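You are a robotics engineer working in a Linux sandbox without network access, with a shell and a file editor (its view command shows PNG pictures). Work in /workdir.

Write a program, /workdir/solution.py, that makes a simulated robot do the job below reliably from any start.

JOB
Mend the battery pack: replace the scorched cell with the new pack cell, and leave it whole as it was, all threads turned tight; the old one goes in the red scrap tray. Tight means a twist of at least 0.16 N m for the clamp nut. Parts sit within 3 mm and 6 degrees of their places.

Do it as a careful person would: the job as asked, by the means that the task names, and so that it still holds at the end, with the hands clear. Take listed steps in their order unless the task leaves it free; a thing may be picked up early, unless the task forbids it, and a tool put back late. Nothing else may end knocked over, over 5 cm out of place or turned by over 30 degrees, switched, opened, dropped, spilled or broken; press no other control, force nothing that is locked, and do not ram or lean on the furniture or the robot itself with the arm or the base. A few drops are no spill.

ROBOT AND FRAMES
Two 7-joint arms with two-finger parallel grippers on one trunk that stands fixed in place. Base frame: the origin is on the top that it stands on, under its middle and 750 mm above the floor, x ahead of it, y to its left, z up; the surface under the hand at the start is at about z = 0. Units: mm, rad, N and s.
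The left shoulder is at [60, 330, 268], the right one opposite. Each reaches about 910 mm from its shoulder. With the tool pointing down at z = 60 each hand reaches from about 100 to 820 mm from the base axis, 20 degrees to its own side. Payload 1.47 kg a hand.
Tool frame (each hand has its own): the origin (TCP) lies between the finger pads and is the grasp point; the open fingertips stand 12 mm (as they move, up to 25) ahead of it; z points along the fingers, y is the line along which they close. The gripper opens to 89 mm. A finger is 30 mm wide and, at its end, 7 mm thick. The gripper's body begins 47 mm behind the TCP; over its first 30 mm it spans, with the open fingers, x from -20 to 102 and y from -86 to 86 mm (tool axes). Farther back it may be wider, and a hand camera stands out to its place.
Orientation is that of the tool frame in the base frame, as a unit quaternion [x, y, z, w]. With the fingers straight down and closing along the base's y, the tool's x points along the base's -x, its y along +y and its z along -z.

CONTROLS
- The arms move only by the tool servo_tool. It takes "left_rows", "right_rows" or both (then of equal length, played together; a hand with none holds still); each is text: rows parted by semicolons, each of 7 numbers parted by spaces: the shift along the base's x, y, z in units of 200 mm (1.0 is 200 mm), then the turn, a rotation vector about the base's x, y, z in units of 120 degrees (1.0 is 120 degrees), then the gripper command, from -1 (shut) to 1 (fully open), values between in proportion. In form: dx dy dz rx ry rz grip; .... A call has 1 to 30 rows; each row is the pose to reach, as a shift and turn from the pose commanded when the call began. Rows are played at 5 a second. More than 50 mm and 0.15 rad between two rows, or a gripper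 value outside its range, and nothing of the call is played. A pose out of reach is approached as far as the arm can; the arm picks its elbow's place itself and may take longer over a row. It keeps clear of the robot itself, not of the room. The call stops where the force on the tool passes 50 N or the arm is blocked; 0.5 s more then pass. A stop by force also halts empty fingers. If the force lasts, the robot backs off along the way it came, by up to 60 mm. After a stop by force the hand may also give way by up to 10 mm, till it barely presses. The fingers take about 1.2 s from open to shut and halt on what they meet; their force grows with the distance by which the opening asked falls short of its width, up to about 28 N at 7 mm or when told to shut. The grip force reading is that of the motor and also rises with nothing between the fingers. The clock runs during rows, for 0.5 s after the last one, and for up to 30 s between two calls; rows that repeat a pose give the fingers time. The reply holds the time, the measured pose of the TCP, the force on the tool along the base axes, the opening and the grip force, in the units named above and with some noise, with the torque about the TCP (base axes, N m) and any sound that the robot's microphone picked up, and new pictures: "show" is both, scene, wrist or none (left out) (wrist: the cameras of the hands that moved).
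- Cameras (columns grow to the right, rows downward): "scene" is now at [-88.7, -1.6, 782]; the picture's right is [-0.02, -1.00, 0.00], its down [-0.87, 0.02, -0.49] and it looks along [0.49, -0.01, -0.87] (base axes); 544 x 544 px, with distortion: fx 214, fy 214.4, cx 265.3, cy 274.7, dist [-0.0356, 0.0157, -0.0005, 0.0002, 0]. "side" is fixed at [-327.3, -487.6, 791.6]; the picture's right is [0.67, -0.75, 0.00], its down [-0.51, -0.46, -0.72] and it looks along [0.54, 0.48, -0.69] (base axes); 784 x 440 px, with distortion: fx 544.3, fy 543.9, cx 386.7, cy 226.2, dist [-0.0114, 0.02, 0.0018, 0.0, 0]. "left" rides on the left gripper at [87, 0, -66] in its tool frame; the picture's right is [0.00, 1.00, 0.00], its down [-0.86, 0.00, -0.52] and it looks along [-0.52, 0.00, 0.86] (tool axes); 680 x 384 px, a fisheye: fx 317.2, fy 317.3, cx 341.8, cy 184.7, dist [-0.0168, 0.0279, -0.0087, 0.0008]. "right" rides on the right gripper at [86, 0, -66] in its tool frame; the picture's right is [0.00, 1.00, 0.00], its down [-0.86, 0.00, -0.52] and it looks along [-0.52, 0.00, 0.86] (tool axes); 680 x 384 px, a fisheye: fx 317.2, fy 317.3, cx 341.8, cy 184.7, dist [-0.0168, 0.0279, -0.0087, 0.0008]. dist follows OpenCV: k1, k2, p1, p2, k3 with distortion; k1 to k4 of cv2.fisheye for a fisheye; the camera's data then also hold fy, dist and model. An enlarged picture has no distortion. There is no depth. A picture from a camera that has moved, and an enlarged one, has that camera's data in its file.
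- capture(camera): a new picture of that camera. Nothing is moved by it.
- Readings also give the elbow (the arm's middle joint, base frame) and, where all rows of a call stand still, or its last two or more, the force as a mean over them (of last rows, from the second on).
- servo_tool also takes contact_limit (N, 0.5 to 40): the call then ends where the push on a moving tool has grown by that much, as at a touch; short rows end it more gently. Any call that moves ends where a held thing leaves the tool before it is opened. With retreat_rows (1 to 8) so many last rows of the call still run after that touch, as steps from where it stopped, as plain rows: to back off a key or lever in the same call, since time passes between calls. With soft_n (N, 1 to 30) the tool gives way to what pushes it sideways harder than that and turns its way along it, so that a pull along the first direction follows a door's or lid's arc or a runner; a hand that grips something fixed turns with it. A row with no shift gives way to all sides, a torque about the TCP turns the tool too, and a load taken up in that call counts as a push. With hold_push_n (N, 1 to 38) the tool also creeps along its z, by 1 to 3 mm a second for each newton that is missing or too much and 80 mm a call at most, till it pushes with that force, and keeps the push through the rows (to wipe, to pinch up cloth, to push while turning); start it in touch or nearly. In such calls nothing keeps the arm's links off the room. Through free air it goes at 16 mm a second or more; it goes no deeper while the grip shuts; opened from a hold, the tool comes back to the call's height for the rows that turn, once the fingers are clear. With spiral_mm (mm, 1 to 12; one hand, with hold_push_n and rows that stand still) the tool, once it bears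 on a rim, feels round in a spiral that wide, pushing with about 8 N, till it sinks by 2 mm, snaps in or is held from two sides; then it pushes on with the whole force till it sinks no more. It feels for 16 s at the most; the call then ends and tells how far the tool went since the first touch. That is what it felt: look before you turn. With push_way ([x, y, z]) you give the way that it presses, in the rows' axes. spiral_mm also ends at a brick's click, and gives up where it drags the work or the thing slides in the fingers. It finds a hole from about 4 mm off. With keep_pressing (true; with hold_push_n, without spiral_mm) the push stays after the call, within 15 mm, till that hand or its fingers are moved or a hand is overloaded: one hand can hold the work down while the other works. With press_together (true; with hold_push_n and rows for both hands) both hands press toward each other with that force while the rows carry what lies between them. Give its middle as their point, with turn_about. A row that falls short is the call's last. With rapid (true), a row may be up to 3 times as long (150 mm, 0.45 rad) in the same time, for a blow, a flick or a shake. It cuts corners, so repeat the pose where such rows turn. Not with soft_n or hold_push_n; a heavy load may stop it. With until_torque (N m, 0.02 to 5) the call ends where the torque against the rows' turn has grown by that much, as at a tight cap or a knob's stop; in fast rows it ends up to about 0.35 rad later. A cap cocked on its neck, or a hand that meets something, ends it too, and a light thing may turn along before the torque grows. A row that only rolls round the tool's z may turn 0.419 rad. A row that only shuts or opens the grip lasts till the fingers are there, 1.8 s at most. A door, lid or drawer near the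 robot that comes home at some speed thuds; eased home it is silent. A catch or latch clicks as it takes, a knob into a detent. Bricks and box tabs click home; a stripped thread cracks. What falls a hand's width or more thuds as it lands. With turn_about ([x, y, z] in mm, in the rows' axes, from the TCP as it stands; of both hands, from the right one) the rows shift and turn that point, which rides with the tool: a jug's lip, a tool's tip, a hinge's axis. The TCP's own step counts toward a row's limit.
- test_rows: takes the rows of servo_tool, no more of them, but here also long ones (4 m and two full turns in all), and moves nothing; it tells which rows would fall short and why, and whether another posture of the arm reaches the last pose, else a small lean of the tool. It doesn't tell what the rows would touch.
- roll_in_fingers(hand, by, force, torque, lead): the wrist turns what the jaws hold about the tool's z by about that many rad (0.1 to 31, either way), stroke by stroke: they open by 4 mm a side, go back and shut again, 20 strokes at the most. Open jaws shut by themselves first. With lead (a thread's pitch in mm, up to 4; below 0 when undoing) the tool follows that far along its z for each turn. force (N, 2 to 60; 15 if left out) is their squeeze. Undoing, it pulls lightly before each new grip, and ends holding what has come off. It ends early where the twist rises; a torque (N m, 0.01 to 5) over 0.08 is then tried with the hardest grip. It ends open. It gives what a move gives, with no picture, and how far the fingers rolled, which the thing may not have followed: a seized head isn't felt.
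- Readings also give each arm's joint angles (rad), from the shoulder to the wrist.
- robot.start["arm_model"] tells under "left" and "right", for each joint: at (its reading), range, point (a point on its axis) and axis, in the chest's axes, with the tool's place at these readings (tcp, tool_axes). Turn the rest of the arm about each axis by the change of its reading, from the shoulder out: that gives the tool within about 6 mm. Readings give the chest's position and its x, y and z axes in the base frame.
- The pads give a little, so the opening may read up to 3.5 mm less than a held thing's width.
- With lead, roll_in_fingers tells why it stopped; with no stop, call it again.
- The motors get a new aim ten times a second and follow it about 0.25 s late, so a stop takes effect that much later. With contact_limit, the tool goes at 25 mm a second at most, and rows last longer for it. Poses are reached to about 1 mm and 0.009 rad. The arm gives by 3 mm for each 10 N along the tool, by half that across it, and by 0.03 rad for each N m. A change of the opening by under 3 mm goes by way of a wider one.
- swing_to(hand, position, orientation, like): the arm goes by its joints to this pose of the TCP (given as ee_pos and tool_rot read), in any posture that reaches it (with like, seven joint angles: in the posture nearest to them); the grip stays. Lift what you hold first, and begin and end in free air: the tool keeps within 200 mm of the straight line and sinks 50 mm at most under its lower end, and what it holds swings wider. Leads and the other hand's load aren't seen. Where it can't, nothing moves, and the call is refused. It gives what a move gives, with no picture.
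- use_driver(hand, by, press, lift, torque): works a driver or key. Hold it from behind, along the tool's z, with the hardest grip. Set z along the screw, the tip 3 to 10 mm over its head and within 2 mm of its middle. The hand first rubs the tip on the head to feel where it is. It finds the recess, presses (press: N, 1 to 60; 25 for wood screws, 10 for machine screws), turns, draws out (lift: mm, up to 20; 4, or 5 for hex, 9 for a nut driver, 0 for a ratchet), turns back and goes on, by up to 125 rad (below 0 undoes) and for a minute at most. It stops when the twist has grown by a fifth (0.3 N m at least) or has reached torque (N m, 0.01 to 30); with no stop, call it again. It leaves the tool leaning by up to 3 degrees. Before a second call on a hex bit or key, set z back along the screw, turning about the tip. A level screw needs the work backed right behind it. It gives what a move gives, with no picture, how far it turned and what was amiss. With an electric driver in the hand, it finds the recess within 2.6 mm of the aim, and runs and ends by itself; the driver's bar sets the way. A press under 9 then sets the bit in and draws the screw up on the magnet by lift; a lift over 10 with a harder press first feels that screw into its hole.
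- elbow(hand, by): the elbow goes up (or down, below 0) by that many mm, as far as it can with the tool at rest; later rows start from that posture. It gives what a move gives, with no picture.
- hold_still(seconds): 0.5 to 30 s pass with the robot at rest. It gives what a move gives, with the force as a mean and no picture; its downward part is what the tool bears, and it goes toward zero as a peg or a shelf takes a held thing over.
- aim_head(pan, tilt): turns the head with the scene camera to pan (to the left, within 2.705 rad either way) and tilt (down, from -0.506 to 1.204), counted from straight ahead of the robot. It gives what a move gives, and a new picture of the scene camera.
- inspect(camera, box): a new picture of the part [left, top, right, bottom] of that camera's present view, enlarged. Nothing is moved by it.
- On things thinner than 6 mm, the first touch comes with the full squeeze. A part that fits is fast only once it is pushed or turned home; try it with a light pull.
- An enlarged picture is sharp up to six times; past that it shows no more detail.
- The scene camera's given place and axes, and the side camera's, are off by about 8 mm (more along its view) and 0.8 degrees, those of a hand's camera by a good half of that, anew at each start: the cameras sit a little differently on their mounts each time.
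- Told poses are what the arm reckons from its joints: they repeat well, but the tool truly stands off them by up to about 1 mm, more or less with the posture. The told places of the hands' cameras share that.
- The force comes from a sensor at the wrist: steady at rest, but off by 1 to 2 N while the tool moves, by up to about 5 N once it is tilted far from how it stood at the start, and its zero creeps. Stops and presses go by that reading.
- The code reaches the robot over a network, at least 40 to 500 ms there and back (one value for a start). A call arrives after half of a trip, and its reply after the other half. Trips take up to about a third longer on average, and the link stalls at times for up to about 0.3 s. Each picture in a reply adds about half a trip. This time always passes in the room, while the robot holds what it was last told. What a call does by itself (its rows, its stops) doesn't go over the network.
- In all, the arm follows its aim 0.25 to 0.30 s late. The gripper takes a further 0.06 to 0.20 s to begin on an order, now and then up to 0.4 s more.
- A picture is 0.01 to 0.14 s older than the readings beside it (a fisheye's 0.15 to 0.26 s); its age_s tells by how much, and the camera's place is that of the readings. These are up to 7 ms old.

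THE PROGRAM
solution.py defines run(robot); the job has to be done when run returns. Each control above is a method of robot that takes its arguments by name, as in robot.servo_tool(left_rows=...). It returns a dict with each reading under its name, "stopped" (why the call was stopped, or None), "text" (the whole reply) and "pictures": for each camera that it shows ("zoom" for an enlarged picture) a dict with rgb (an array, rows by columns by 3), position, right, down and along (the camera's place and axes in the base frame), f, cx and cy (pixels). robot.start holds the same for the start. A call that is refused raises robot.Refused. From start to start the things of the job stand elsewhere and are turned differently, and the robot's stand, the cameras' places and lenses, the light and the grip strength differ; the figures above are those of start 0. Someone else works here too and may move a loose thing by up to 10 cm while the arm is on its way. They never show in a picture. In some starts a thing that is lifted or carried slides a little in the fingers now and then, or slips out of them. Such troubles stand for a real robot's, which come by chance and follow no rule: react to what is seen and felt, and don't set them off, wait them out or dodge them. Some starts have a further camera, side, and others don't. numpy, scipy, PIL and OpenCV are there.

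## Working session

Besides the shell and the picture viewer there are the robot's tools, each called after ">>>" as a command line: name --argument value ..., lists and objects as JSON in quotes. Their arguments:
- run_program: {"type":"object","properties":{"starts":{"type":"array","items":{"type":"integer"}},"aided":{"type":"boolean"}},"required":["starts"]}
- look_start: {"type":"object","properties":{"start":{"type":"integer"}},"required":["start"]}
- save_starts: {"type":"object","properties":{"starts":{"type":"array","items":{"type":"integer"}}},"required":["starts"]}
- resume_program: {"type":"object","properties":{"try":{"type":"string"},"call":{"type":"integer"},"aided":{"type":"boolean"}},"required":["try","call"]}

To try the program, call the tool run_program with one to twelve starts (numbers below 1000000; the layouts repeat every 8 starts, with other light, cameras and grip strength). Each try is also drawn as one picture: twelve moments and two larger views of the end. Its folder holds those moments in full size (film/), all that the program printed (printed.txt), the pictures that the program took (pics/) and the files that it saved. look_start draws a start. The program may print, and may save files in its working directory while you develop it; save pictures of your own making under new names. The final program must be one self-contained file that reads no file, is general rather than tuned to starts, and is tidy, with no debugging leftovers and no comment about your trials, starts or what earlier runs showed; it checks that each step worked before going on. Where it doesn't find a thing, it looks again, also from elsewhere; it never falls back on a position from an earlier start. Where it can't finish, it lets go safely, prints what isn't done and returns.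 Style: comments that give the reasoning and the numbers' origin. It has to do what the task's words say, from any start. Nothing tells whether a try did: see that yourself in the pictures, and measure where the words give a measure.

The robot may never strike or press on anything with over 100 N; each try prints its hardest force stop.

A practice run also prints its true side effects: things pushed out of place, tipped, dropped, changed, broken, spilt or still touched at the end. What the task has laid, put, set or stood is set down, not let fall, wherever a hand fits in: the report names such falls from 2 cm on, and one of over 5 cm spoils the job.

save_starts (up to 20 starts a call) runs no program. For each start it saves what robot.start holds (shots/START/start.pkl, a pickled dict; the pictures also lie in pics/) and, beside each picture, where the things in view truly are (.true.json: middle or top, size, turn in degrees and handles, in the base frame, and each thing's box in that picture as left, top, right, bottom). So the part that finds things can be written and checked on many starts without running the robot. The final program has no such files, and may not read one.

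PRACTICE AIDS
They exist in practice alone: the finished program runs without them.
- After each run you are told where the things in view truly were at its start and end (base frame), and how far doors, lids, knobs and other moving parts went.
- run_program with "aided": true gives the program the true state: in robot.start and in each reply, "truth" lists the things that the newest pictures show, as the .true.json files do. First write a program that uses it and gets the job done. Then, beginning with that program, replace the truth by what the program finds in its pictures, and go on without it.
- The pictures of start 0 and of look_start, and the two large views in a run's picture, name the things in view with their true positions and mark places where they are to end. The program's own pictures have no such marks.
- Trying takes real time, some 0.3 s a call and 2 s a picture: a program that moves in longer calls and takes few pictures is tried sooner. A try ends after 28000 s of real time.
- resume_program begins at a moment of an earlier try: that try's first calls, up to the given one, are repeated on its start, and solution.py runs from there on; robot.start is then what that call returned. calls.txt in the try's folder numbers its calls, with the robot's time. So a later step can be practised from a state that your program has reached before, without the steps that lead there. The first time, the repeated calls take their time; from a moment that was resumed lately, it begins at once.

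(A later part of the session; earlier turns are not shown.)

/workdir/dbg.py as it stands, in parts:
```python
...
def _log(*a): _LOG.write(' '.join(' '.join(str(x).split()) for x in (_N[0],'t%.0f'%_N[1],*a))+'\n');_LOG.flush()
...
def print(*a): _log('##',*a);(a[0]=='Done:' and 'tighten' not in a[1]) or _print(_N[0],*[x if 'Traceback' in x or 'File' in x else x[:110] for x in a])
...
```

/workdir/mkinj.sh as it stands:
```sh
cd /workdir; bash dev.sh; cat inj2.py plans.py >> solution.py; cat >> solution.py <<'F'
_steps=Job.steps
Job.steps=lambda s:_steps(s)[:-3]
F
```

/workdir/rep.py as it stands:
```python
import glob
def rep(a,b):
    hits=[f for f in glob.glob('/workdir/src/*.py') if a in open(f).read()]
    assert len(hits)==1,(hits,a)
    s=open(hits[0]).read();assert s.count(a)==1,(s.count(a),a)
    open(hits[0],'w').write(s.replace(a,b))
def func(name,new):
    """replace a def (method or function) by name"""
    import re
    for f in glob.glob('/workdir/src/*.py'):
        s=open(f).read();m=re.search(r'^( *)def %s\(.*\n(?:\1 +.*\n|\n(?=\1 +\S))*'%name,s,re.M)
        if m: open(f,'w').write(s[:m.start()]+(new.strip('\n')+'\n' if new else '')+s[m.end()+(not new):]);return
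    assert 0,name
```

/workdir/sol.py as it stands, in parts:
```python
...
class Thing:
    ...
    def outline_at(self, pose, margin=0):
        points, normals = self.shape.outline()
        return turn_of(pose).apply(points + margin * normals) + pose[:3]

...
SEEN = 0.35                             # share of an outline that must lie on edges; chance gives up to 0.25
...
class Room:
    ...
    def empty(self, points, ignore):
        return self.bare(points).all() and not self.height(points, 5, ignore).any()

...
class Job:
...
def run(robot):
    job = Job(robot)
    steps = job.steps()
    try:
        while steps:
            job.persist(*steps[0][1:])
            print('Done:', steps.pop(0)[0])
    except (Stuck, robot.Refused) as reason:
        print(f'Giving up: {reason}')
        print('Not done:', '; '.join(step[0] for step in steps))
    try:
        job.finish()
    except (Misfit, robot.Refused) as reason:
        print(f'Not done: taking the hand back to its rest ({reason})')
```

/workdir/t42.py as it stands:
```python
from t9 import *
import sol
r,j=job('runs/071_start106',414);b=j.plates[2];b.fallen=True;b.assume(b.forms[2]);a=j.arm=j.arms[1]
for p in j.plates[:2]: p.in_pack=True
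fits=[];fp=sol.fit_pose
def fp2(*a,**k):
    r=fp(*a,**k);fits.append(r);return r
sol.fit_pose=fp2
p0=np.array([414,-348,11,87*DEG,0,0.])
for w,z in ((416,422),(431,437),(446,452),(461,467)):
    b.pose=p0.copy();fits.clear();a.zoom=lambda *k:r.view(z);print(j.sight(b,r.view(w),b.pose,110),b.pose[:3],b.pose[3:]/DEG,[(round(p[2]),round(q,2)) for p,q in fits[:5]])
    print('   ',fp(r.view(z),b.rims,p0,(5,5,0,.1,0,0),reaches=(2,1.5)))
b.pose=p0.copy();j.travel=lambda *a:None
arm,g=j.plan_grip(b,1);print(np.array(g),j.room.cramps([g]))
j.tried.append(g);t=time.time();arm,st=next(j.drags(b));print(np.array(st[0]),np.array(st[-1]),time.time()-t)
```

>>> run_program --starts '[116,117,118,119,120,121,122,123]' --aided true

```text
start 116: the simulator could not run this start; take another

start 117: the simulator could not run this start; take another

start 118: the program ran to its end; ended at 39 s after 26 calls; force stops 0; side effects: none; picture: runs/072_start118/film.png
truly, at the start (base frame, mm): battery pack base middle [131.0, 42.0, 59.0], turned -96.0 degrees; pack cell middle [135.0, 80.0, 42.0], turned -96.0 degrees; pack cell middle [132.0, 55.0, 42.0], turned -96.0 degrees; pack cell middle [224.0, 338.0, 37.0], turned -88.0 degrees; pack cell middle [127.0, 3.0, 42.0], turned -96.0 degrees; cell spacer middle [131.0, 42.0, 60.0], turned -96.0 degrees; copper bus bar middle [131.0, 42.0, 78.0], turned -96.0 degrees; pressure pad middle [131.0, 42.0, 85.0], turned -96.0 degrees; protection board middle [131.0, 42.0, 94.0], turned -96.0 degrees; pack lid middle [131.0, 42.0, 102.0], turned -96.0 degrees; clamp nut middle [137.0, 105.0, 114.0], turned -96.0 degrees; clamp nut middle [124.0, -22.0, 114.0], turned -96.0 degrees; scorched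 cell middle [129.0, 29.0, 42.0], turned -96.0 degrees; red scrap tray top [200.0, -299.0, 4.0], turned -116.0 degrees; leaflet middle [318.0, 15.0, 133.0], turned -90.0 degrees; dust blower middle [328.0, 335.0, 56.0], turned -85.0 degrees
truly, at the end (base frame, mm): battery pack base middle [131.0, 42.0, 59.0], turned -96.0 degrees; pack cell middle [135.0, 80.0, 42.0], turned -96.0 degrees; pack cell middle [132.0, 55.0, 42.0], turned -96.0 degrees; pack cell middle [224.0, 338.0, 37.0], turned -88.0 degrees; pack cell middle [127.0, 3.0, 42.0], turned -96.0 degrees; cell spacer middle [131.0, 42.0, 60.0], turned -96.0 degrees; copper bus bar middle [131.0, 42.0, 78.0], turned -96.0 degrees; pressure pad middle [131.0, 42.0, 85.0], turned -96.0 degrees; protection board middle [131.0, 42.0, 94.0], turned -96.0 degrees; pack lid middle [131.0, 42.0, 102.0], turned -96.0 degrees; clamp nut middle [137.0, 105.0, 114.0], turned -96.0 degrees; clamp nut middle [124.0, -22.0, 114.0], turned -96.0 degrees; scorched cell middle [129.0, 29.0, 42.0], turned -96.0 degrees; red scrap tray top [200.0, -299.0, 4.0], turned -116.0 degrees; dust blower middle [328.0, 335.0, 56.0], turned -85.0 degrees; leaflet middle [547.0, 445.0, 133.0], turned -90.0 degrees
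26 Traceback (most recent call last):
  File "solution.py", line 1782, in run
    try: _run(_Robot(robot))
         ~~~~^^^^^^^^^^^^^^^
  File "solution.py", line 1722, in run
    job.persist(*steps[0][1:])
    ~~~~~~~~~~~^^^^^^^^^^^^^^^
  File "solution.py", line 973, in persist
    return action(*arguments)
  File "solution.py", line 1039, in survey
    self.sight(thing, view, arm.ready, 240)
    ~~~~~~~~~~^^^^^^^^^^^^^^^^^^^^^^^^^^^^^
  File "solution.py", line 1765, in new
    r=old(*a,**k);after(r,*a);return r
  File "solution.py", line 1173, in sight
    enough = SEEN if self.room.empty(thing.outline_at(pose), thing) else 0.7
                     ~~~~~~~~~~~~~~~^^^^^^^^^^^^^^^^^^^^^^^^^^^^^^^
  File "solution.py", line 782, in empty
    return self.bare(points).all() and not self.height(points, 5, ignore).any()
           ~~~~~~~~~^^^^^^^^
  File "solution.py", line 779, in bare
    return np.where(points[..., 1] > 0, seen(self.surveys['left']), seen(self.surveys['right']))
                                                                         ~~~~~~~~~~~~^^^^^^^^^
KeyError: 'right'

start 119: the program ran to its end; ended at 37 s after 26 calls; force stops 0; side effects: none; picture: runs/072_start119/film.png
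truly, at the start (base frame, mm): battery pack base middle [125.0, 14.0, 59.0], turned -82.0 degrees; pack cell middle [120.0, 53.0, 42.0], turned -82.0 degrees; pack cell middle [123.0, 27.0, 42.0], turned -82.0 degrees; pack cell middle [170.0, 324.0, 37.0], turned -109.0 degrees; pack cell middle [130.0, -25.0, 42.0], turned -82.0 degrees; cell spacer middle [125.0, 14.0, 60.0], turned -82.0 degrees; copper bus bar middle [125.0, 14.0, 78.0], turned -82.0 degrees; pressure pad middle [125.0, 14.0, 85.0], turned -82.0 degrees; protection board middle [125.0, 14.0, 94.0], turned -82.0 degrees; pack lid middle [125.0, 14.0, 102.0], turned -82.0 degrees; clamp nut middle [117.0, 77.0, 114.0], turned -82.0 degrees; clamp nut middle [133.0, -50.0, 114.0], turned -82.0 degrees; scorched cell middle [127.0, 1.0, 42.0], turned -82.0 degrees; red scrap tray top [223.0, -371.0, 4.0], turned -105.0 degrees; leaflet middle [318.0, 15.0, 133.0], turned -90.0 degrees; folded t-shirt middle [540.0, 98.0, 31.0], turned 1.0 degrees
truly, at the end (base frame, mm): battery pack base middle [125.0, 14.0, 59.0], turned -82.0 degrees; pack cell middle [120.0, 53.0, 42.0], turned -82.0 degrees; pack cell middle [123.0, 27.0, 42.0], turned -82.0 degrees; pack cell middle [170.0, 324.0, 37.0], turned -109.0 degrees; pack cell middle [130.0, -25.0, 42.0], turned -82.0 degrees; cell spacer middle [125.0, 14.0, 60.0], turned -82.0 degrees; copper bus bar middle [125.0, 14.0, 78.0], turned -82.0 degrees; pressure pad middle [125.0, 14.0, 85.0], turned -82.0 degrees; protection board middle [125.0, 14.0, 94.0], turned -82.0 degrees; pack lid middle [125.0, 14.0, 102.0], turned -82.0 degrees; clamp nut middle [117.0, 77.0, 114.0], turned -82.0 degrees; clamp nut middle [133.0, -50.0, 114.0],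 turned -82.0 degrees; scorched cell middle [127.0, 1.0, 42.0], turned -82.0 degrees; red scrap tray top [223.0, -371.0, 4.0], turned -105.0 degrees; dust blower middle [328.0, 335.0, 56.0], turned -85.0 degrees; leaflet middle [547.0, 445.0, 133.0], turned -90.0 degrees
26 Traceback (most recent call last):
  File "solution.py", line 1782, in run
    try: _run(_Robot(robot))
         ~~~~^^^^^^^^^^^^^^^
  File "solution.py", line 1722, in run
    job.persist(*steps[0][1:])
    ~~~~~~~~~~~^^^^^^^^^^^^^^^
  File "solution.py", line 973, in persist
    return action(*arguments)
  File "solution.py", line 1039, in survey
    self.sight(thing, view, arm.ready, 240)
    ~~~~~~~~~~^^^^^^^^^^^^^^^^^^^^^^^^^^^^^
  File "solution.py", line 1765, in new
    r=old(*a,**k);after(r,*a);return r
  File "solution.py", line 1173, in sight
    enough = SEEN if self.room.empty(thing.outline_at(pose), thing) else 0.7
                     ~~~~~~~~~~~~~~~^^^^^^^^^^^^^^^^^^^^^^^^^^^^^^^
  File "solution.py", line 782, in empty
    return self.bare(points).all() and not self.height(points, 5, ignore).any()
           ~~~~~~~~~^^^^^^^^
  File "solution.py", line 779, in bare
    return np.where(points[..., 1] > 0, seen(self.surveys['left']), seen(self.surveys['right']))
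                                                                         ~~~~~~~~~~~~^^^^^^^^^
KeyError: 'right'

start 120: the program ran to its end; ended at 41 s after 26 calls; force stops 0; side effects: none; picture: runs/072_start120/film.png
truly, at the start (base frame, mm): battery pack base middle [125.0, 43.0, 59.0], turned -83.0 degrees; pack cell middle [121.0, 81.0, 42.0], turned -83.0 degrees; pack cell middle [124.0, 56.0, 42.0], turned -83.0 degrees; pack cell middle [221.0, 313.0, 37.0], turned -66.0 degrees; pack cell middle [130.0, 4.0, 42.0], turned -83.0 degrees; cell spacer middle [125.0, 43.0, 60.0], turned -83.0 degrees; copper bus bar middle [125.0, 43.0, 78.0], turned -83.0 degrees; pressure pad middle [125.0, 43.0, 85.0], turned -83.0 degrees; protection board middle [125.0, 43.0, 94.0], turned -83.0 degrees; pack lid middle [125.0, 43.0, 102.0], turned -83.0 degrees; clamp nut middle [118.0, 106.0, 114.0], turned -83.0 degrees; clamp nut middle [133.0, -21.0, 114.0], turned -83.0 degrees; scorched cell middle [127.0, 30.0, 42.0], turned -83.0 degrees; red scrap tray top [200.0, -357.0, 4.0], turned -75.0 degrees; dust blower middle [328.0, 335.0, 56.0], turned -85.0 degrees; leaflet middle [319.0, 2.0, 133.0], turned -90.0 degrees
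truly, at the end (base frame, mm): battery pack base middle [125.0, 43.0, 59.0], turned -83.0 degrees; pack cell middle [121.0, 81.0, 42.0], turned -83.0 degrees; pack cell middle [124.0, 56.0, 42.0], turned -83.0 degrees; pack cell middle [221.0, 313.0, 37.0], turned -66.0 degrees; pack cell middle [130.0, 4.0, 42.0], turned -83.0 degrees; cell spacer middle [125.0, 43.0, 60.0], turned -83.0 degrees; copper bus bar middle [125.0, 43.0, 78.0], turned -83.0 degrees; pressure pad middle [125.0, 43.0, 85.0], turned -83.0 degrees; protection board middle [125.0, 43.0, 94.0], turned -83.0 degrees; pack lid middle [125.0, 43.0, 102.0], turned -83.0 degrees; clamp nut middle [118.0, 106.0, 114.0], turned -83.0 degrees; clamp nut middle [133.0, -21.0, 114.0], turned -83.0 degrees; scorched cell middle [127.0, 30.0, 42.0], turned -83.0 degrees; red scrap tray top [200.0, -357.0, 4.0], turned -75.0 degrees; dust blower middle [328.0, 335.0, 56.0], turned -85.0 degrees; leaflet middle [547.0, 445.0, 133.0], turned -90.0 degrees
26 Traceback (most recent call last):
  File "solution.py", line 1782, in run
    try: _run(_Robot(robot))
         ~~~~^^^^^^^^^^^^^^^
  File "solution.py", line 1722, in run
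    job.persist(*steps[0][1:])
    ~~~~~~~~~~~^^^^^^^^^^^^^^^
  File "solution.py", line 973, in persist
    return action(*arguments)
  File "solution.py", line 1039, in survey
    self.sight(thing, view, arm.ready, 240)
    ~~~~~~~~~~^^^^^^^^^^^^^^^^^^^^^^^^^^^^^
  File "solution.py", line 1765, in new
    r=old(*a,**k);after(r,*a);return r
  File "solution.py", line 1173, in sight
    enough = SEEN if self.room.empty(thing.outline_at(pose), thing) else 0.7
                     ~~~~~~~~~~~~~~~^^^^^^^^^^^^^^^^^^^^^^^^^^^^^^^
  File "solution.py", line 782, in empty
    return self.bare(points).all() and not self.height(points, 5, ignore).any()
           ~~~~~~~~~^^^^^^^^
  File "solution.py", line 779, in bare
    return np.where(points[..., 1] > 0, seen(self.surveys['left']), seen(self.surveys['right']))
                                                                         ~~~~~~~~~~~~^^^^^^^^^
KeyError: 'right'

start 121: the program ran to its end; ended at 36 s after 26 calls; force stops 0; side effects: none; picture: runs/072_start121/film.png
truly, at the start (base frame, mm): battery pack base middle [131.0, 45.0, 59.0], turned -83.0 degrees; pack cell middle [126.0, 83.0, 42.0], turned -83.0 degrees; pack cell middle [129.0, 58.0, 42.0], turned -83.0 degrees; pack cell middle [170.0, 326.0, 37.0], turned -86.0 degrees; pack cell middle [136.0, 6.0, 42.0], turned -83.0 degrees; cell spacer middle [131.0, 45.0, 60.0], turned -83.0 degrees; copper bus bar middle [131.0, 45.0, 78.0], turned -83.0 degrees; pressure pad middle [131.0, 45.0, 85.0], turned -83.0 degrees; protection board middle [131.0, 45.0, 94.0], turned -83.0 degrees; pack lid middle [131.0, 45.0, 102.0], turned -83.0 degrees; clamp nut middle [123.0, 108.0, 114.0], turned -83.0 degrees; clamp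 nut middle [139.0, -19.0, 114.0], turned -83.0 degrees; scorched cell middle [132.0, 32.0, 42.0], turned -83.0 degrees; red scrap tray top [189.0, -347.0, 4.0], turned -124.0 degrees; leaflet middle [318.0, 15.0, 133.0], turned -90.0 degrees; dust blower middle [328.0, 335.0, 56.0], turned -85.0 degrees
truly, at the end (base frame, mm): battery pack base middle [131.0, 45.0, 59.0], turned -83.0 degrees; pack cell middle [126.0, 83.0, 42.0], turned -83.0 degrees; pack cell middle [129.0, 58.0, 42.0], turned -83.0 degrees; pack cell middle [170.0, 326.0, 37.0], turned -86.0 degrees; pack cell middle [136.0, 6.0, 42.0], turned -83.0 degrees; cell spacer middle [131.0, 45.0, 60.0], turned -83.0 degrees; pressure pad middle [131.0, 45.0, 85.0], turned -83.0 degrees; protection board middle [131.0, 45.0, 94.0], turned -83.0 degrees; pack lid middle [131.0, 45.0, 102.0], turned -83.0 degrees; clamp nut middle [123.0, 108.0, 114.0], turned -83.0 degrees; clamp nut middle [139.0, -19.0, 114.0], turned -83.0 degrees; scorched cell middle [132.0, 32.0, 42.0], turned -83.0 degrees; red scrap tray top [189.0, -347.0, 4.0], turned -124.0 degrees; dust blower middle [328.0, 335.0, 56.0], turned -85.0 degrees; leaflet middle [547.0, 445.0, 133.0], turned -90.0 degrees; scrap tray middle [189.0, -347.0, 13.0], turned -124.0 degrees
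26 Traceback (most recent call last):
  File "solution.py", line 1782, in run
    try: _run(_Robot(robot))
         ~~~~^^^^^^^^^^^^^^^
  File "solution.py", line 1722, in run
    job.persist(*steps[0][1:])
    ~~~~~~~~~~~^^^^^^^^^^^^^^^
  File "solution.py", line 973, in persist
    return action(*arguments)
  File "solution.py", line 1039, in survey
    self.sight(thing, view, arm.ready, 240)
    ~~~~~~~~~~^^^^^^^^^^^^^^^^^^^^^^^^^^^^^
  File "solution.py", line 1765, in new
    r=old(*a,**k);after(r,*a);return r
  File "solution.py", line 1173, in sight
    enough = SEEN if self.room.empty(thing.outline_at(pose), thing) else 0.7
                     ~~~~~~~~~~~~~~~^^^^^^^^^^^^^^^^^^^^^^^^^^^^^^^
  File "solution.py", line 782, in empty
    return self.bare(points).all() and not self.height(points, 5, ignore).any()
           ~~~~~~~~~^^^^^^^^
  File "solution.py", line 779, in bare
    return np.where(points[..., 1] > 0, seen(self.surveys['left']), seen(self.surveys['right']))
                                                                         ~~~~~~~~~~~~^^^^^^^^^
KeyError: 'right'

start 122: the program ran to its end; ended at 51 s after 26 calls; force stops 0; side effects: none; picture: runs/072_start122/film.png
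truly, at the start (base frame, mm): battery pack base middle [139.0, 31.0, 59.0], turned -95.0 degrees; pack cell middle [142.0, 70.0, 42.0], turned -95.0 degrees; pack cell middle [140.0, 44.0, 42.0], turned -95.0 degrees; pack cell middle [200.0, 304.0, 37.0], turned -57.0 degrees; pack cell middle [135.0, -8.0, 42.0], turned -95.0 degrees; cell spacer middle [139.0, 31.0, 60.0], turned -95.0 degrees; copper bus bar middle [139.0, 31.0, 78.0], turned -95.0 degrees; pressure pad middle [139.0, 31.0, 85.0], turned -95.0 degrees; protection board middle [139.0, 31.0, 94.0], turned -95.0 degrees; pack lid middle [139.0, 31.0, 102.0], turned -95.0 degrees; clamp nut middle [145.0, 95.0, 114.0], turned -95.0 degrees; clamp nut middle [133.0, -33.0, 114.0], turned -95.0 degrees; scorched cell middle [137.0, 18.0, 42.0], turned -95.0 degrees; red scrap tray top [210.0, -329.0, 4.0], turned -106.0 degrees; leaflet middle [318.0, 15.0, 133.0], turned -90.0 degrees; dust blower middle [328.0, 335.0, 56.0], turned -85.0 degrees
truly, at the end (base frame, mm): battery pack base middle [139.0, 31.0, 59.0], turned -95.0 degrees; pack cell middle [142.0, 70.0, 42.0], turned -95.0 degrees; pack cell middle [140.0, 44.0, 42.0], turned -95.0 degrees; pack cell middle [200.0, 304.0, 37.0], turned -57.0 degrees; pack cell middle [135.0, -8.0, 42.0], turned -95.0 degrees; cell spacer middle [139.0, 31.0, 60.0], turned -95.0 degrees; copper bus bar middle [139.0, 31.0, 78.0], turned -95.0 degrees; pressure pad middle [139.0, 31.0, 85.0], turned -95.0 degrees; protection board middle [139.0, 31.0, 94.0], turned -95.0 degrees; pack lid middle [139.0, 31.0, 102.0], turned -95.0 degrees; clamp nut middle [145.0, 95.0, 114.0], turned -95.0 degrees; clamp nut middle [133.0, -33.0, 114.0], turned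 -95.0 degrees; scorched cell middle [137.0, 18.0, 42.0], turned -95.0 degrees; red scrap tray top [210.0, -329.0, 4.0], turned -106.0 degrees; dust blower middle [328.0, 335.0, 56.0], turned -85.0 degrees; leaflet middle [547.0, 445.0, 133.0], turned -90.0 degrees
26 Traceback (most recent call last):
  File "solution.py", line 1782, in run
    try: _run(_Robot(robot))
         ~~~~^^^^^^^^^^^^^^^
  File "solution.py", line 1722, in run
    job.persist(*steps[0][1:])
    ~~~~~~~~~~~^^^^^^^^^^^^^^^
  File "solution.py", line 973, in persist
    return action(*arguments)
  File "solution.py", line 1039, in survey
    self.sight(thing, view, arm.ready, 240)
    ~~~~~~~~~~^^^^^^^^^^^^^^^^^^^^^^^^^^^^^
  File "solution.py", line 1765, in new
    r=old(*a,**k);after(r,*a);return r
  File "solution.py", line 1173, in sight
    enough = SEEN if self.room.empty(thing.outline_at(pose), thing) else 0.7
                     ~~~~~~~~~~~~~~~^^^^^^^^^^^^^^^^^^^^^^^^^^^^^^^
  File "solution.py", line 782, in empty
    return self.bare(points).all() and not self.height(points, 5, ignore).any()
           ~~~~~~~~~^^^^^^^^
  File "solution.py", line 779, in bare
    return np.where(points[..., 1] > 0, seen(self.surveys['left']), seen(self.surveys['right']))
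                                                                         ~~~~~~~~~~~~^^^^^^^^^
KeyError: 'right'

start 123: the program ran to its end; ended at 37 s after 26 calls; force stops 0; side effects: none; picture: runs/072_start123/film.png
truly, at the start (base frame, mm): battery pack base middle [108.0, -10.0, 59.0], turned -89.0 degrees; pack cell middle [107.0, 29.0, 42.0], turned -89.0 degrees; pack cell middle [108.0, 3.0, 42.0], turned -89.0 degrees; pack cell middle [201.0, 337.0, 37.0], turned -112.0 degrees; pack cell middle [109.0, -49.0, 42.0], turned -89.0 degrees; cell spacer middle [108.0, -10.0, 60.0], turned -89.0 degrees; copper bus bar middle [108.0, -10.0, 78.0], turned -89.0 degrees; pressure pad middle [108.0, -10.0, 85.0], turned -89.0 degrees; protection board middle [108.0, -10.0, 94.0], turned -89.0 degrees; pack lid middle [108.0, -10.0, 102.0], turned -89.0 degrees; clamp nut middle [106.0, 54.0, 114.0], turned -89.0 degrees; clamp nut middle [110.0, -74.0, 114.0], turned -89.0 degrees; scorched cell middle [108.0, -23.0, 42.0], turned -89.0 degrees; red scrap tray top [204.0, -347.0, 4.0], turned -64.0 degrees; folded t-shirt middle [540.0, 98.0, 31.0], turned 1.0 degrees; dust blower middle [328.0, 335.0, 56.0], turned -85.0 degrees
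truly, at the end (base frame, mm): battery pack base middle [108.0, -10.0, 59.0], turned -89.0 degrees; pack cell middle [107.0, 29.0, 42.0], turned -89.0 degrees; pack cell middle [108.0, 3.0, 42.0], turned -89.0 degrees; pack cell middle [201.0, 337.0, 37.0], turned -112.0 degrees; pack cell middle [109.0, -49.0, 42.0], turned -89.0 degrees; cell spacer middle [108.0, -10.0, 60.0], turned -89.0 degrees; copper bus bar middle [108.0, -10.0, 78.0], turned -89.0 degrees; pressure pad middle [108.0, -10.0, 85.0], turned -89.0 degrees; protection board middle [108.0, -10.0, 94.0], turned -89.0 degrees; pack lid middle [108.0, -10.0, 102.0], turned -89.0 degrees; clamp nut middle [106.0, 54.0, 114.0], turned -89.0 degrees; clamp nut middle [110.0, -74.0, 114.0], turned -89.0 degrees; scorched cell middle [108.0, -23.0, 42.0], turned -89.0 degrees; red scrap tray top [204.0, -347.0, 4.0], turned -64.0 degrees; dust blower middle [328.0, 335.0, 56.0], turned -85.0 degrees; leaflet middle [547.0, 445.0, 133.0], turned -90.0 degrees
26 Traceback (most recent call last):
  File "solution.py", line 1782, in run
    try: _run(_Robot(robot))
         ~~~~^^^^^^^^^^^^^^^
  File "solution.py", line 1722, in run
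    job.persist(*steps[0][1:])
    ~~~~~~~~~~~^^^^^^^^^^^^^^^
  File "solution.py", line 973, in persist
    return action(*arguments)
  File "solution.py", line 1039, in survey
    self.sight(thing, view, arm.ready, 240)
    ~~~~~~~~~~^^^^^^^^^^^^^^^^^^^^^^^^^^^^^
  File "solution.py", line 1765, in new
    r=old(*a,**k);after(r,*a);return r
  File "solution.py", line 1173, in sight
    enough = SEEN if self.room.empty(thing.outline_at(pose), thing) else 0.7
                     ~~~~~~~~~~~~~~~^^^^^^^^^^^^^^^^^^^^^^^^^^^^^^^
  File "solution.py", line 782, in empty
    return self.bare(points).all() and not self.height(points, 5, ignore).any()
           ~~~~~~~~~^^^^^^^^
  File "solution.py", line 779, in bare
    return np.where(points[..., 1] > 0, seen(self.surveys['left']), seen(self.surveys['right']))
                                                                         ~~~~~~~~~~~~^^^^^^^^^
KeyError: 'right'
```

```bash
cd /workdir && cat > p9.py <<'E'
from rep import *
rep('''            enough = SEEN if self.room.empty(thing.outline_at(pose), thing) else 0.7
            if thing in self.plates and not thing.in_pack and quality < enough:
''','''            if (thing in self.plates and not thing.in_pack
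                    and quality < (SEEN if self.room.empty(thing.outline_at(pose), thing) else 0.7)):
''')
rep('''    except (Stuck, robot.Refused) as reason:
        print(f'Giving up: {reason}')''','''    except Exception as reason:         # whatever it was, the hands still have to let go
        print(f'Giving up: {reason}')''')
E
python3 p9.py; cat >> dbg.py <<'E'
_persist=Job.persist
def _persist2(s,*a):
    try: return _persist(s,*a)
    except Stuck: raise
    except Exception:
        import traceback;_log(traceback.format_exc());raise
Job.persist=_persist2
E
bash mkinj.sh; python3 t42.py | tail -2; df -h . /tmp | cat; du -sh runs
```

```text
[ 414.   -348.     26.3     1.52    0.     41.  ] [False]
[ 414.   -348.     36.      2.04    0.      0.  ] [ 384.04 -346.43   36.      2.04    0.      0.  ] 0.7196807861328125
Filesystem      Size  Used Avail Use% Mounted on
/dev/vda        252G   11G   71G  14% /
/dev/vda        252G   11G   71G  14% /
9.3G	runs
```

>>> run_program --starts '[118,119,120,121,122,123,124,125]' --aided true

```text
start 118: the program ran to its end; ended at 404 s after 171 calls; force stops 0; side effects: none; picture: runs/073_start118/film.png
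truly, at the start (base frame, mm): battery pack base middle [131.0, 42.0, 59.0], turned -96.0 degrees; pack cell middle [135.0, 80.0, 42.0], turned -96.0 degrees; pack cell middle [132.0, 55.0, 42.0], turned -96.0 degrees; pack cell middle [224.0, 338.0, 37.0], turned -88.0 degrees; pack cell middle [127.0, 3.0, 42.0], turned -96.0 degrees; cell spacer middle [131.0, 42.0, 60.0], turned -96.0 degrees; copper bus bar middle [131.0, 42.0, 78.0], turned -96.0 degrees; pressure pad middle [131.0, 42.0, 85.0], turned -96.0 degrees; protection board middle [131.0, 42.0, 94.0], turned -96.0 degrees; pack lid middle [131.0, 42.0, 102.0], turned -96.0 degrees; clamp nut middle [137.0, 105.0, 114.0], turned -96.0 degrees; clamp nut middle [124.0, -22.0, 114.0], turned -96.0 degrees; scorched cell middle [129.0, 29.0, 42.0], turned -96.0 degrees; red scrap tray top [200.0, -299.0, 4.0], turned -116.0 degrees; leaflet middle [318.0, 15.0, 133.0], turned -90.0 degrees; dust blower middle [328.0, 335.0, 56.0], turned -85.0 degrees
truly, at the end (base frame, mm): battery pack base middle [131.0, 41.0, 59.0], turned -96.0 degrees; pack cell middle [135.0, 80.0, 43.0], turned -96.0 degrees; pack cell middle [132.0, 54.0, 43.0], turned -96.0 degrees; pack cell middle [224.0, 338.0, 37.0], turned -88.0 degrees; pack cell middle [127.0, 2.0, 43.0], turned -96.0 degrees; cell spacer middle [131.0, 41.0, 60.0], turned -96.0 degrees; copper bus bar middle [131.0, 41.0, 78.0], turned -96.0 degrees; pressure pad middle [131.0, 41.0, 85.0], turned -96.0 degrees; protection board middle [130.0, 41.0, 95.0], turned -96.0 degrees; pack lid middle [175.0, -52.0, 11.0], turned -115.0 degrees; clamp nut middle [288.0, -414.0, 8.0], turned 76.0 degrees; clamp nut middle [264.0, -462.0, 8.0], turned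 76.0 degrees; scorched cell middle [129.0, 28.0, 43.0], turned -95.0 degrees; red scrap tray top [200.0, -299.0, 4.0], turned -116.0 degrees; green t-shirt middle [318.0, 535.0, 37.0], its own corners (two of the hem, then the upper outer ends) [[291.0, 504.0, 6.0], [302.0, 562.0, 5.0], [287.0, 624.0, 5.0], [356.0, 489.0, 5.0]], the middle of its top edge [331.0, 594.0, 41.0], 20% lying open; dust blower middle [328.0, 335.0, 56.0], turned -85.0 degrees
136 Trying again: the lid slipped out of the fingers
164 Giving up: there is no free place for the lid
164 Not done: taking off the lid; taking off the protection board; taking off the pressure pad; taking off the bus bar; find

start 119: the program ran to its end; ended at 408 s after 191 calls; force stops 0; side effects: none; picture: runs/073_start119/film.png
truly, at the start (base frame, mm): battery pack base middle [125.0, 14.0, 59.0], turned -82.0 degrees; pack cell middle [120.0, 53.0, 42.0], turned -82.0 degrees; pack cell middle [123.0, 27.0, 42.0], turned -82.0 degrees; pack cell middle [170.0, 324.0, 37.0], turned -109.0 degrees; pack cell middle [130.0, -25.0, 42.0], turned -82.0 degrees; cell spacer middle [125.0, 14.0, 60.0], turned -82.0 degrees; copper bus bar middle [125.0, 14.0, 78.0], turned -82.0 degrees; pressure pad middle [125.0, 14.0, 85.0], turned -82.0 degrees; protection board middle [125.0, 14.0, 94.0], turned -82.0 degrees; pack lid middle [125.0, 14.0, 102.0], turned -82.0 degrees; clamp nut middle [117.0, 77.0, 114.0], turned -82.0 degrees; clamp nut middle [133.0, -50.0, 114.0], turned -82.0 degrees; scorched cell middle [127.0, 1.0, 42.0], turned -82.0 degrees; red scrap tray top [223.0, -371.0, 4.0], turned -105.0 degrees; leaflet middle [318.0, 15.0, 133.0], turned -90.0 degrees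; folded t-shirt middle [540.0, 98.0, 31.0], turned 1.0 degrees
truly, at the end (base frame, mm): battery pack base middle [126.0, 12.0, 59.0], turned -83.0 degrees; pack cell middle [121.0, 51.0, 43.0], turned -83.0 degrees; pack cell middle [124.0, 25.0, 43.0], turned -82.0 degrees; pack cell middle [170.0, 324.0, 37.0], turned -109.0 degrees; pack cell middle [130.0, -26.0, 43.0], turned -83.0 degrees; cell spacer middle [126.0, 12.0, 60.0], turned -83.0 degrees; copper bus bar middle [125.0, 13.0, 78.0], turned -83.0 degrees; pressure pad middle [125.0, 13.0, 85.0], turned -83.0 degrees; protection board middle [125.0, 13.0, 95.0], turned -83.0 degrees; pack lid middle [120.0, -200.0, 12.0], turned 150.0 degrees; clamp nut middle [240.0, -499.0, 8.0], turned 89.0 degrees; clamp nut middle [289.0, -438.0, 8.0], turned 5.0 degrees; scorched cell middle [127.0, -1.0, 43.0], turned -82.0 degrees; red scrap tray top [223.0, -371.0, 4.0], turned -105.0 degrees; output flange middle [26.0, -185.0, 25.0], turned -101.0 degrees; scrap tray middle [223.0, -371.0, 13.0], turned -105.0 degrees
136 Trying again: the lid slipped out of the fingers
175 Trying again: there is no way for the left hand
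177 Trying again: there is no way for the left hand
179 Trying again: there is no way for the left hand
181 Trying again: there is no way for the left hand
183 Trying again: there is no way for the left hand
185 Trying again: there is no way for the left hand
187 Trying again: there is no way for the left hand
189 Trying again: there is no way for the left hand
189 Giving up: it did not work in 9 attempts
189 Not done: taking off the lid; taking off the protection board; taking off the pressure pad; taking off the bus bar; find
191 Not done: taking the hand back to its rest (there is no way for the left hand)

start 120: the program ran to its end; ended at 1256 s after 850 calls; force stops 0; side effects: none; picture: runs/073_start120/film.png
truly, at the start (base frame, mm): battery pack base middle [125.0, 43.0, 59.0], turned -83.0 degrees; pack cell middle [121.0, 81.0, 42.0], turned -83.0 degrees; pack cell middle [124.0, 56.0, 42.0], turned -83.0 degrees; pack cell middle [221.0, 313.0, 37.0], turned -66.0 degrees; pack cell middle [130.0, 4.0, 42.0], turned -83.0 degrees; cell spacer middle [125.0, 43.0, 60.0], turned -83.0 degrees; copper bus bar middle [125.0, 43.0, 78.0], turned -83.0 degrees; pressure pad middle [125.0, 43.0, 85.0], turned -83.0 degrees; protection board middle [125.0, 43.0, 94.0], turned -83.0 degrees; pack lid middle [125.0, 43.0, 102.0], turned -83.0 degrees; clamp nut middle [118.0, 106.0, 114.0], turned -83.0 degrees; clamp nut middle [133.0, -21.0, 114.0], turned -83.0 degrees; scorched cell middle [127.0, 30.0, 42.0], turned -83.0 degrees; red scrap tray top [200.0, -357.0, 4.0], turned -75.0 degrees; dust blower middle [328.0, 335.0, 56.0], turned -85.0 degrees; leaflet middle [319.0, 2.0, 133.0], turned -90.0 degrees
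truly, at the end (base frame, mm): battery pack base middle [125.0, 42.0, 59.0], turned -84.0 degrees; pack cell middle [121.0, 81.0, 43.0], turned -84.0 degrees; pack cell middle [124.0, 55.0, 43.0], turned -84.0 degrees; pack cell middle [127.0, 29.0, 43.0], turned -4.0 degrees; pack cell middle [129.0, 3.0, 43.0], turned -84.0 degrees; cell spacer middle [125.0, 41.0, 60.0], turned -84.0 degrees; copper bus bar middle [125.0, 43.0, 78.0], turned -84.0 degrees; pressure pad middle [126.0, 42.0, 85.0], turned -84.0 degrees; protection board middle [79.0, -8.0, 56.0], turned -139.0 degrees; pack lid middle [503.0, -546.0, 5.0], turned 90.0 degrees; clamp nut middle [227.0, -511.0, 8.0], turned 87.0 degrees; clamp nut middle [287.0, -475.0, 8.0], turned 89.0 degrees; scorched cell middle [199.0, -357.0, 37.0], turned 176.0 degrees; red scrap tray top [199.0, -357.0, 4.0], turned -74.0 degrees; green t-shirt middle [318.0, 535.0, 37.0], its own corners (two of the hem, then the upper outer ends) [[291.0, 504.0, 6.0], [302.0, 562.0, 5.0], [287.0, 623.0, 5.0], [356.0, 489.0, 5.0]], the middle of its top edge [331.0, 594.0, 41.0], 20% lying open; dust blower middle [328.0, 335.0, 56.0], turned -85.0 degrees
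137 Trying again: the lid slipped out of the fingers
182 Trying again: the protection board slipped out of the fingers
230 Trying again: the pressure pad slipped out of the fingers
274 Trying again: the bus bar slipped out of the fingers
398 Trying again: the bus bar slipped out of the fingers
467 Trying again: the pressure pad slipped out of the fingers
535 Trying again: the protection board slipped out of the fingers
630 Trying again: no hand got round the protection board
661 Trying again: no hand got round the protection board
692 Trying again: no hand got round the protection board
723 Trying again: no hand got round the protection board
748 Trying again: no hand got round the protection board
781 Trying again: no hand got round the protection board
814 Trying again: no hand got round the protection board
847 Trying again: no hand got round the protection board
847 Giving up: it did not work in 9 attempts
847 Not done: fitting the protection board; fitting the lid

start 121: the program ran to its end; ended at 1326 s after 784 calls; force stops 0; side effects: none; picture: runs/073_start121/film.png
truly, at the start (base frame, mm): battery pack base middle [131.0, 45.0, 59.0], turned -83.0 degrees; pack cell middle [126.0, 83.0, 42.0], turned -83.0 degrees; pack cell middle [129.0, 58.0, 42.0], turned -83.0 degrees; pack cell middle [170.0, 326.0, 37.0], turned -86.0 degrees; pack cell middle [136.0, 6.0, 42.0], turned -83.0 degrees; cell spacer middle [131.0, 45.0, 60.0], turned -83.0 degrees; copper bus bar middle [131.0, 45.0, 78.0], turned -83.0 degrees; pressure pad middle [131.0, 45.0, 85.0], turned -83.0 degrees; protection board middle [131.0, 45.0, 94.0], turned -83.0 degrees; pack lid middle [131.0, 45.0, 102.0], turned -83.0 degrees; clamp nut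 middle [123.0, 108.0, 114.0], turned -83.0 degrees; clamp nut middle [139.0, -19.0, 114.0], turned -83.0 degrees; scorched cell middle [132.0, 32.0, 42.0], turned -83.0 degrees; red scrap tray top [189.0, -347.0, 4.0], turned -124.0 degrees; leaflet middle [318.0, 15.0, 133.0], turned -90.0 degrees; dust blower middle [328.0, 335.0, 56.0], turned -85.0 degrees
truly, at the end (base frame, mm): battery pack base middle [130.0, 47.0, 59.0], turned -83.0 degrees; pack cell middle [125.0, 86.0, 43.0], turned -84.0 degrees; pack cell middle [129.0, 60.0, 43.0], turned -83.0 degrees; pack cell middle [133.0, 34.0, 43.0], turned -167.0 degrees; pack cell middle [135.0, 8.0, 43.0], turned -83.0 degrees; cell spacer middle [131.0, 47.0, 60.0], turned -83.0 degrees; copper bus bar middle [130.0, 46.0, 78.0], turned -83.0 degrees; pressure pad middle [130.0, 47.0, 85.0], turned -84.0 degrees; protection board middle [130.0, 47.0, 95.0], turned -84.0 degrees; pack lid middle [131.0, 46.0, 102.0], turned -84.0 degrees; clamp nut middle [273.0, -421.0, 8.0], turned 177.0 degrees; clamp nut middle [263.0, -457.0, 8.0], turned 74.0 degrees; scorched cell middle [190.0, -347.0, 37.0], turned 173.0 degrees; red scrap tray top [189.0, -347.0, 4.0], turned -124.0 degrees; green t-shirt middle [318.0, 535.0, 37.0], its own corners (two of the hem, then the upper outer ends) [[291.0, 504.0, 6.0], [302.0, 562.0, 5.0], [287.0, 624.0, 5.0], [356.0, 489.0, 5.0]], the middle of its top edge [331.0, 594.0, 41.0], 20% lying open; dust blower middle [328.0, 335.0, 56.0], turned -85.0 degrees
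137 Trying again: the lid slipped out of the fingers
161 Trying again: the lid had to be dragged clear first
204 Trying again: the protection board slipped out of the fingers
250 Trying again: the pressure pad slipped out of the fingers
303 Trying again: the bus bar slipped out of the fingers
461 Trying again: the bus bar slipped out of the fingers
564 Trying again: the pressure pad slipped out of the fingers
637 Trying again: the protection board slipped out of the fingers
709 Trying again: the lid slipped out of the fingers

start 122: the program ran to its end; ended at 1040 s after 472 calls; force stops 1, the hardest at 50 N; side effects: none; picture: runs/073_start122/film.png
truly, at the start (base frame, mm): battery pack base middle [139.0, 31.0, 59.0], turned -95.0 degrees; pack cell middle [142.0, 70.0, 42.0], turned -95.0 degrees; pack cell middle [140.0, 44.0, 42.0], turned -95.0 degrees; pack cell middle [200.0, 304.0, 37.0], turned -57.0 degrees; pack cell middle [135.0, -8.0, 42.0], turned -95.0 degrees; cell spacer middle [139.0, 31.0, 60.0], turned -95.0 degrees; copper bus bar middle [139.0, 31.0, 78.0], turned -95.0 degrees; pressure pad middle [139.0, 31.0, 85.0], turned -95.0 degrees; protection board middle [139.0, 31.0, 94.0], turned -95.0 degrees; pack lid middle [139.0, 31.0, 102.0], turned -95.0 degrees; clamp nut middle [145.0, 95.0, 114.0], turned -95.0 degrees; clamp nut middle [133.0, -33.0, 114.0], turned -95.0 degrees; scorched cell middle [137.0, 18.0, 42.0], turned -95.0 degrees; red scrap tray top [210.0, -329.0, 4.0], turned -106.0 degrees; leaflet middle [318.0, 15.0, 133.0], turned -90.0 degrees; dust blower middle [328.0, 335.0, 56.0], turned -85.0 degrees
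truly, at the end (base frame, mm): 
137 Trying again: the lid slipped out of the fingers
181 Trying again: the protection board slipped out of the fingers
223 Trying again: the pressure pad slipped out of the fingers
258 Trying again: the pressure pad had to be dragged clear first
277 Trying again: the pressure pad had to be dragged clear first
298 Trying again: the pressure pad had to be dragged clear first
317 Trying again: the pressure pad had to be dragged clear first
333 Trying again: the pressure pad had to be dragged clear first
353 Trying again: the pressure pad had to be dragged clear first
394 Trying again: the bus bar slipped out of the fingers
415 Trying again: the bus bar slipped out of the fingers
456 Giving up: there is no free place for the bus bar
456 Not done: taking off the bus bar; finding the scorched cell; putting the scorched cell in the red tray; fitting the new

start 123: the program ran to its end; ended at 546 s after 373 calls; force stops 0; side effects: none; picture: runs/073_start123/film.png
truly, at the start (base frame, mm): battery pack base middle [108.0, -10.0, 59.0], turned -89.0 degrees; pack cell middle [107.0, 29.0, 42.0], turned -89.0 degrees; pack cell middle [108.0, 3.0, 42.0], turned -89.0 degrees; pack cell middle [201.0, 337.0, 37.0], turned -112.0 degrees; pack cell middle [109.0, -49.0, 42.0], turned -89.0 degrees; cell spacer middle [108.0, -10.0, 60.0], turned -89.0 degrees; copper bus bar middle [108.0, -10.0, 78.0], turned -89.0 degrees; pressure pad middle [108.0, -10.0, 85.0], turned -89.0 degrees; protection board middle [108.0, -10.0, 94.0], turned -89.0 degrees; pack lid middle [108.0, -10.0, 102.0], turned -89.0 degrees; clamp nut middle [106.0, 54.0, 114.0], turned -89.0 degrees; clamp nut middle [110.0, -74.0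, 114.0], turned -89.0 degrees; scorched cell middle [108.0, -23.0, 42.0], turned -89.0 degrees; red scrap tray top [204.0, -347.0, 4.0], turned -64.0 degrees; folded t-shirt middle [540.0, 98.0, 31.0], turned 1.0 degrees; dust blower middle [328.0, 335.0, 56.0], turned -85.0 degrees
truly, at the end (base frame, mm): battery pack base middle [108.0, -11.0, 59.0], turned -88.0 degrees; pack cell middle [106.0, 28.0, 43.0], turned -88.0 degrees; pack cell middle [107.0, 2.0, 43.0], turned -88.0 degrees; pack cell middle [201.0, 337.0, 37.0], turned -112.0 degrees; pack cell middle [109.0, -50.0, 43.0], turned -88.0 degrees; cell spacer middle [108.0, -11.0, 60.0], turned -88.0 degrees; copper bus bar middle [108.0, -11.0, 78.0], turned -88.0 degrees; pressure pad middle [108.0, -11.0, 85.0], turned -88.0 degrees; protection board middle [108.0, -11.0, 95.0], turned -88.0 degrees; pack lid middle [64.0, -15.0, 15.0], turned -90.0 degrees; clamp nut middle [228.0, -509.0, 8.0], turned 84.0 degrees; clamp nut middle [385.0, -497.0, 8.0], turned 77.0 degrees; scorched cell middle [108.0, -24.0, 43.0], turned -88.0 degrees; red scrap tray top [204.0, -347.0, 4.0], turned -64.0 degrees; green t-shirt middle [318.0, 535.0, 37.0], its own corners (two of the hem, then the upper outer ends) [[291.0, 504.0, 6.0], [302.0, 562.0, 5.0], [287.0, 624.0, 5.0], [356.0, 489.0, 5.0]], the middle of its top edge [331.0, 594.0, 41.0], 20% lying open; dust blower middle [328.0, 335.0, 56.0], turned -85.0 degrees
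138 Trying again: the lid slipped out of the fingers
205 Trying again: no hand got round the lid
222 Trying again: no hand got round the lid
370 Giving up: the lid is nowhere to be seen
370 Not done: taking off the lid; taking off the protection board; taking off the pressure pad; taking off the bus bar; find

start 124: the program ran to its end; ended at 1206 s after 670 calls; force stops 0; side effects: none; picture: runs/073_start124/film.png
truly, at the start (base frame, mm): battery pack base middle [136.0, 47.0, 59.0], turned -99.0 degrees; pack cell middle [142.0, 86.0, 42.0], turned -99.0 degrees; pack cell middle [138.0, 60.0, 42.0], turned -99.0 degrees; pack cell middle [219.0, 300.0, 37.0], turned -82.0 degrees; pack cell middle [130.0, 9.0, 42.0], turned -99.0 degrees; cell spacer middle [136.0, 47.0, 60.0], turned -99.0 degrees; copper bus bar middle [136.0, 47.0, 78.0], turned -99.0 degrees; pressure pad middle [136.0, 47.0, 85.0], turned -99.0 degrees; protection board middle [136.0, 47.0, 94.0], turned -99.0 degrees; pack lid middle [136.0, 47.0, 102.0], turned -99.0 degrees; clamp nut middle [146.0, 110.0, 114.0], turned -99.0 degrees; clamp nut middle [126.0, -16.0, 114.0], turned -99.0 degrees; scorched cell middle [134.0, 34.0, 42.0], turned -99.0 degrees; red scrap tray top [183.0, -311.0, 4.0], turned -97.0 degrees; leaflet middle [318.0, 15.0, 133.0], turned -90.0 degrees; dust blower middle [328.0, 335.0, 56.0], turned -85.0 degrees
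truly, at the end (base frame, mm): battery pack base middle [135.0, 46.0, 59.0], turned -99.0 degrees; pack cell middle [141.0, 85.0, 43.0], turned -98.0 degrees; pack cell middle [137.0, 59.0, 43.0], turned -98.0 degrees; pack cell middle [133.0, 34.0, 43.0], turned -19.0 degrees; pack cell middle [129.0, 8.0, 43.0], turned -98.0 degrees; cell spacer middle [135.0, 47.0, 60.0], turned -99.0 degrees; copper bus bar middle [135.0, 47.0, 78.0], turned -99.0 degrees; pressure pad middle [135.0, 46.0, 85.0], turned -99.0 degrees; protection board middle [135.0, 47.0, 95.0], turned -99.0 degrees; pack lid middle [135.0, 46.0, 102.0], turned -99.0 degrees; clamp nut middle [287.0, -416.0, 8.0], turned 76.0 degrees; clamp nut middle [264.0, -462.0, 8.0], turned 75.0 degrees; scorched cell middle [182.0, -310.0, 37.0], turned -171.0 degrees; red scrap tray top [183.0, -311.0, 4.0], turned -97.0 degrees; green t-shirt middle [318.0, 535.0, 37.0], its own corners (two of the hem, then the upper outer ends) [[291.0, 504.0, 6.0], [302.0, 562.0, 5.0], [287.0, 623.0, 5.0], [356.0, 489.0, 5.0]], the middle of its top edge [331.0, 594.0, 41.0], 20% lying open; dust blower middle [328.0, 335.0, 56.0], turned -85.0 degrees
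135 Trying again: the lid slipped out of the fingers
157 Trying again: the lid is caught on the pack
200 Trying again: the protection board slipped out of the fingers
216 Trying again: the fingers met something on their way down
255 Trying again: the pressure pad slipped out of the fingers
304 Trying again: the bus bar slipped out of the fingers
415 Trying again: the bus bar slipped out of the fingers
488 Trying again: the pressure pad slipped out of the fingers
566 Trying again: the protection board slipped out of the fingers
636 Trying again: the lid slipped out of the fingers

start 125: the program ran to its end; ended at 668 s after 429 calls; force stops 0; side effects: none; picture: runs/073_start125/film.png
truly, at the start (base frame, mm): battery pack base middle [143.0, 35.0, 59.0], turned -93.0 degrees; pack cell middle [145.0, 74.0, 42.0], turned -93.0 degrees; pack cell middle [144.0, 48.0, 42.0], turned -93.0 degrees; pack cell middle [225.0, 306.0, 37.0], turned -77.0 degrees; pack cell middle [141.0, -4.0, 42.0], turned -93.0 degrees; cell spacer middle [143.0, 35.0, 60.0], turned -93.0 degrees; copper bus bar middle [143.0, 35.0, 78.0], turned -93.0 degrees; pressure pad middle [143.0, 35.0, 85.0], turned -93.0 degrees; protection board middle [143.0, 35.0, 94.0], turned -93.0 degrees; pack lid middle [143.0, 35.0, 102.0], turned -93.0 degrees; clamp nut middle [146.0, 99.0, 114.0], turned -93.0 degrees; clamp nut middle [140.0, -29.0, 114.0], turned -93.0 degrees; scorched cell middle [143.0, 22.0, 42.0], turned -93.0 degrees; red scrap tray top [225.0, -331.0, 4.0], turned -59.0 degrees; leaflet middle [318.0, 15.0, 133.0], turned -90.0 degrees; dust blower middle [328.0, 335.0, 56.0], turned -85.0 degrees
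truly, at the end (base frame, mm): battery pack base middle [143.0, 13.0, 59.0], turned -98.0 degrees; pack cell middle [148.0, 52.0, 43.0], turned -98.0 degrees; pack cell middle [145.0, 26.0, 43.0], turned -97.0 degrees; pack cell middle [225.0, 306.0, 37.0], turned -77.0 degrees; pack cell middle [138.0, -26.0, 43.0], turned -97.0 degrees; cell spacer middle [143.0, 13.0, 60.0], turned -97.0 degrees; copper bus bar middle [143.0, 13.0, 78.0], turned -97.0 degrees; pressure pad middle [143.0, 13.0, 85.0], turned -97.0 degrees; protection board middle [106.0, -180.0, 11.0], turned 0.0 degrees; pack lid middle [504.0, -545.0, 5.0], turned 90.0 degrees; clamp nut middle [384.0, -438.0, 8.0], turned 76.0 degrees; clamp nut middle [293.0, -268.0, 8.0], turned -13.0 degrees; scorched cell middle [142.0, 0.0, 43.0], turned -97.0 degrees; red scrap tray top [225.0, -331.0, 4.0], turned -59.0 degrees; output flange middle [25.0, -185.0, 25.0], turned -102.0 degrees; scrap tray middle [225.0, -331.0, 13.0], turned -59.0 degrees
135 Trying again: the lid slipped out of the fingers
165 Trying again: the lid had to be dragged clear first
213 Trying again: the protection board slipped out of the fingers
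304 Trying again: no hand got round the protection board
346 Trying again: the protection board had to be dragged clear first
411 Trying again: the left arm did not get where it was sent
414 Trying again: the left arm did not get where it was sent
417 Trying again: the left arm did not get where it was sent
420 Trying again: the left arm did not get where it was sent
423 Trying again: the left arm did not get where it was sent
426 Trying again: the left arm did not get where it was sent
426 Giving up: it did not work in 9 attempts
426 Not done: taking off the protection board; taking off the pressure pad; taking off the bus bar; finding the scorched cel
429 Not done: taking the hand back to its rest (the left arm did not get where it was sent)
```

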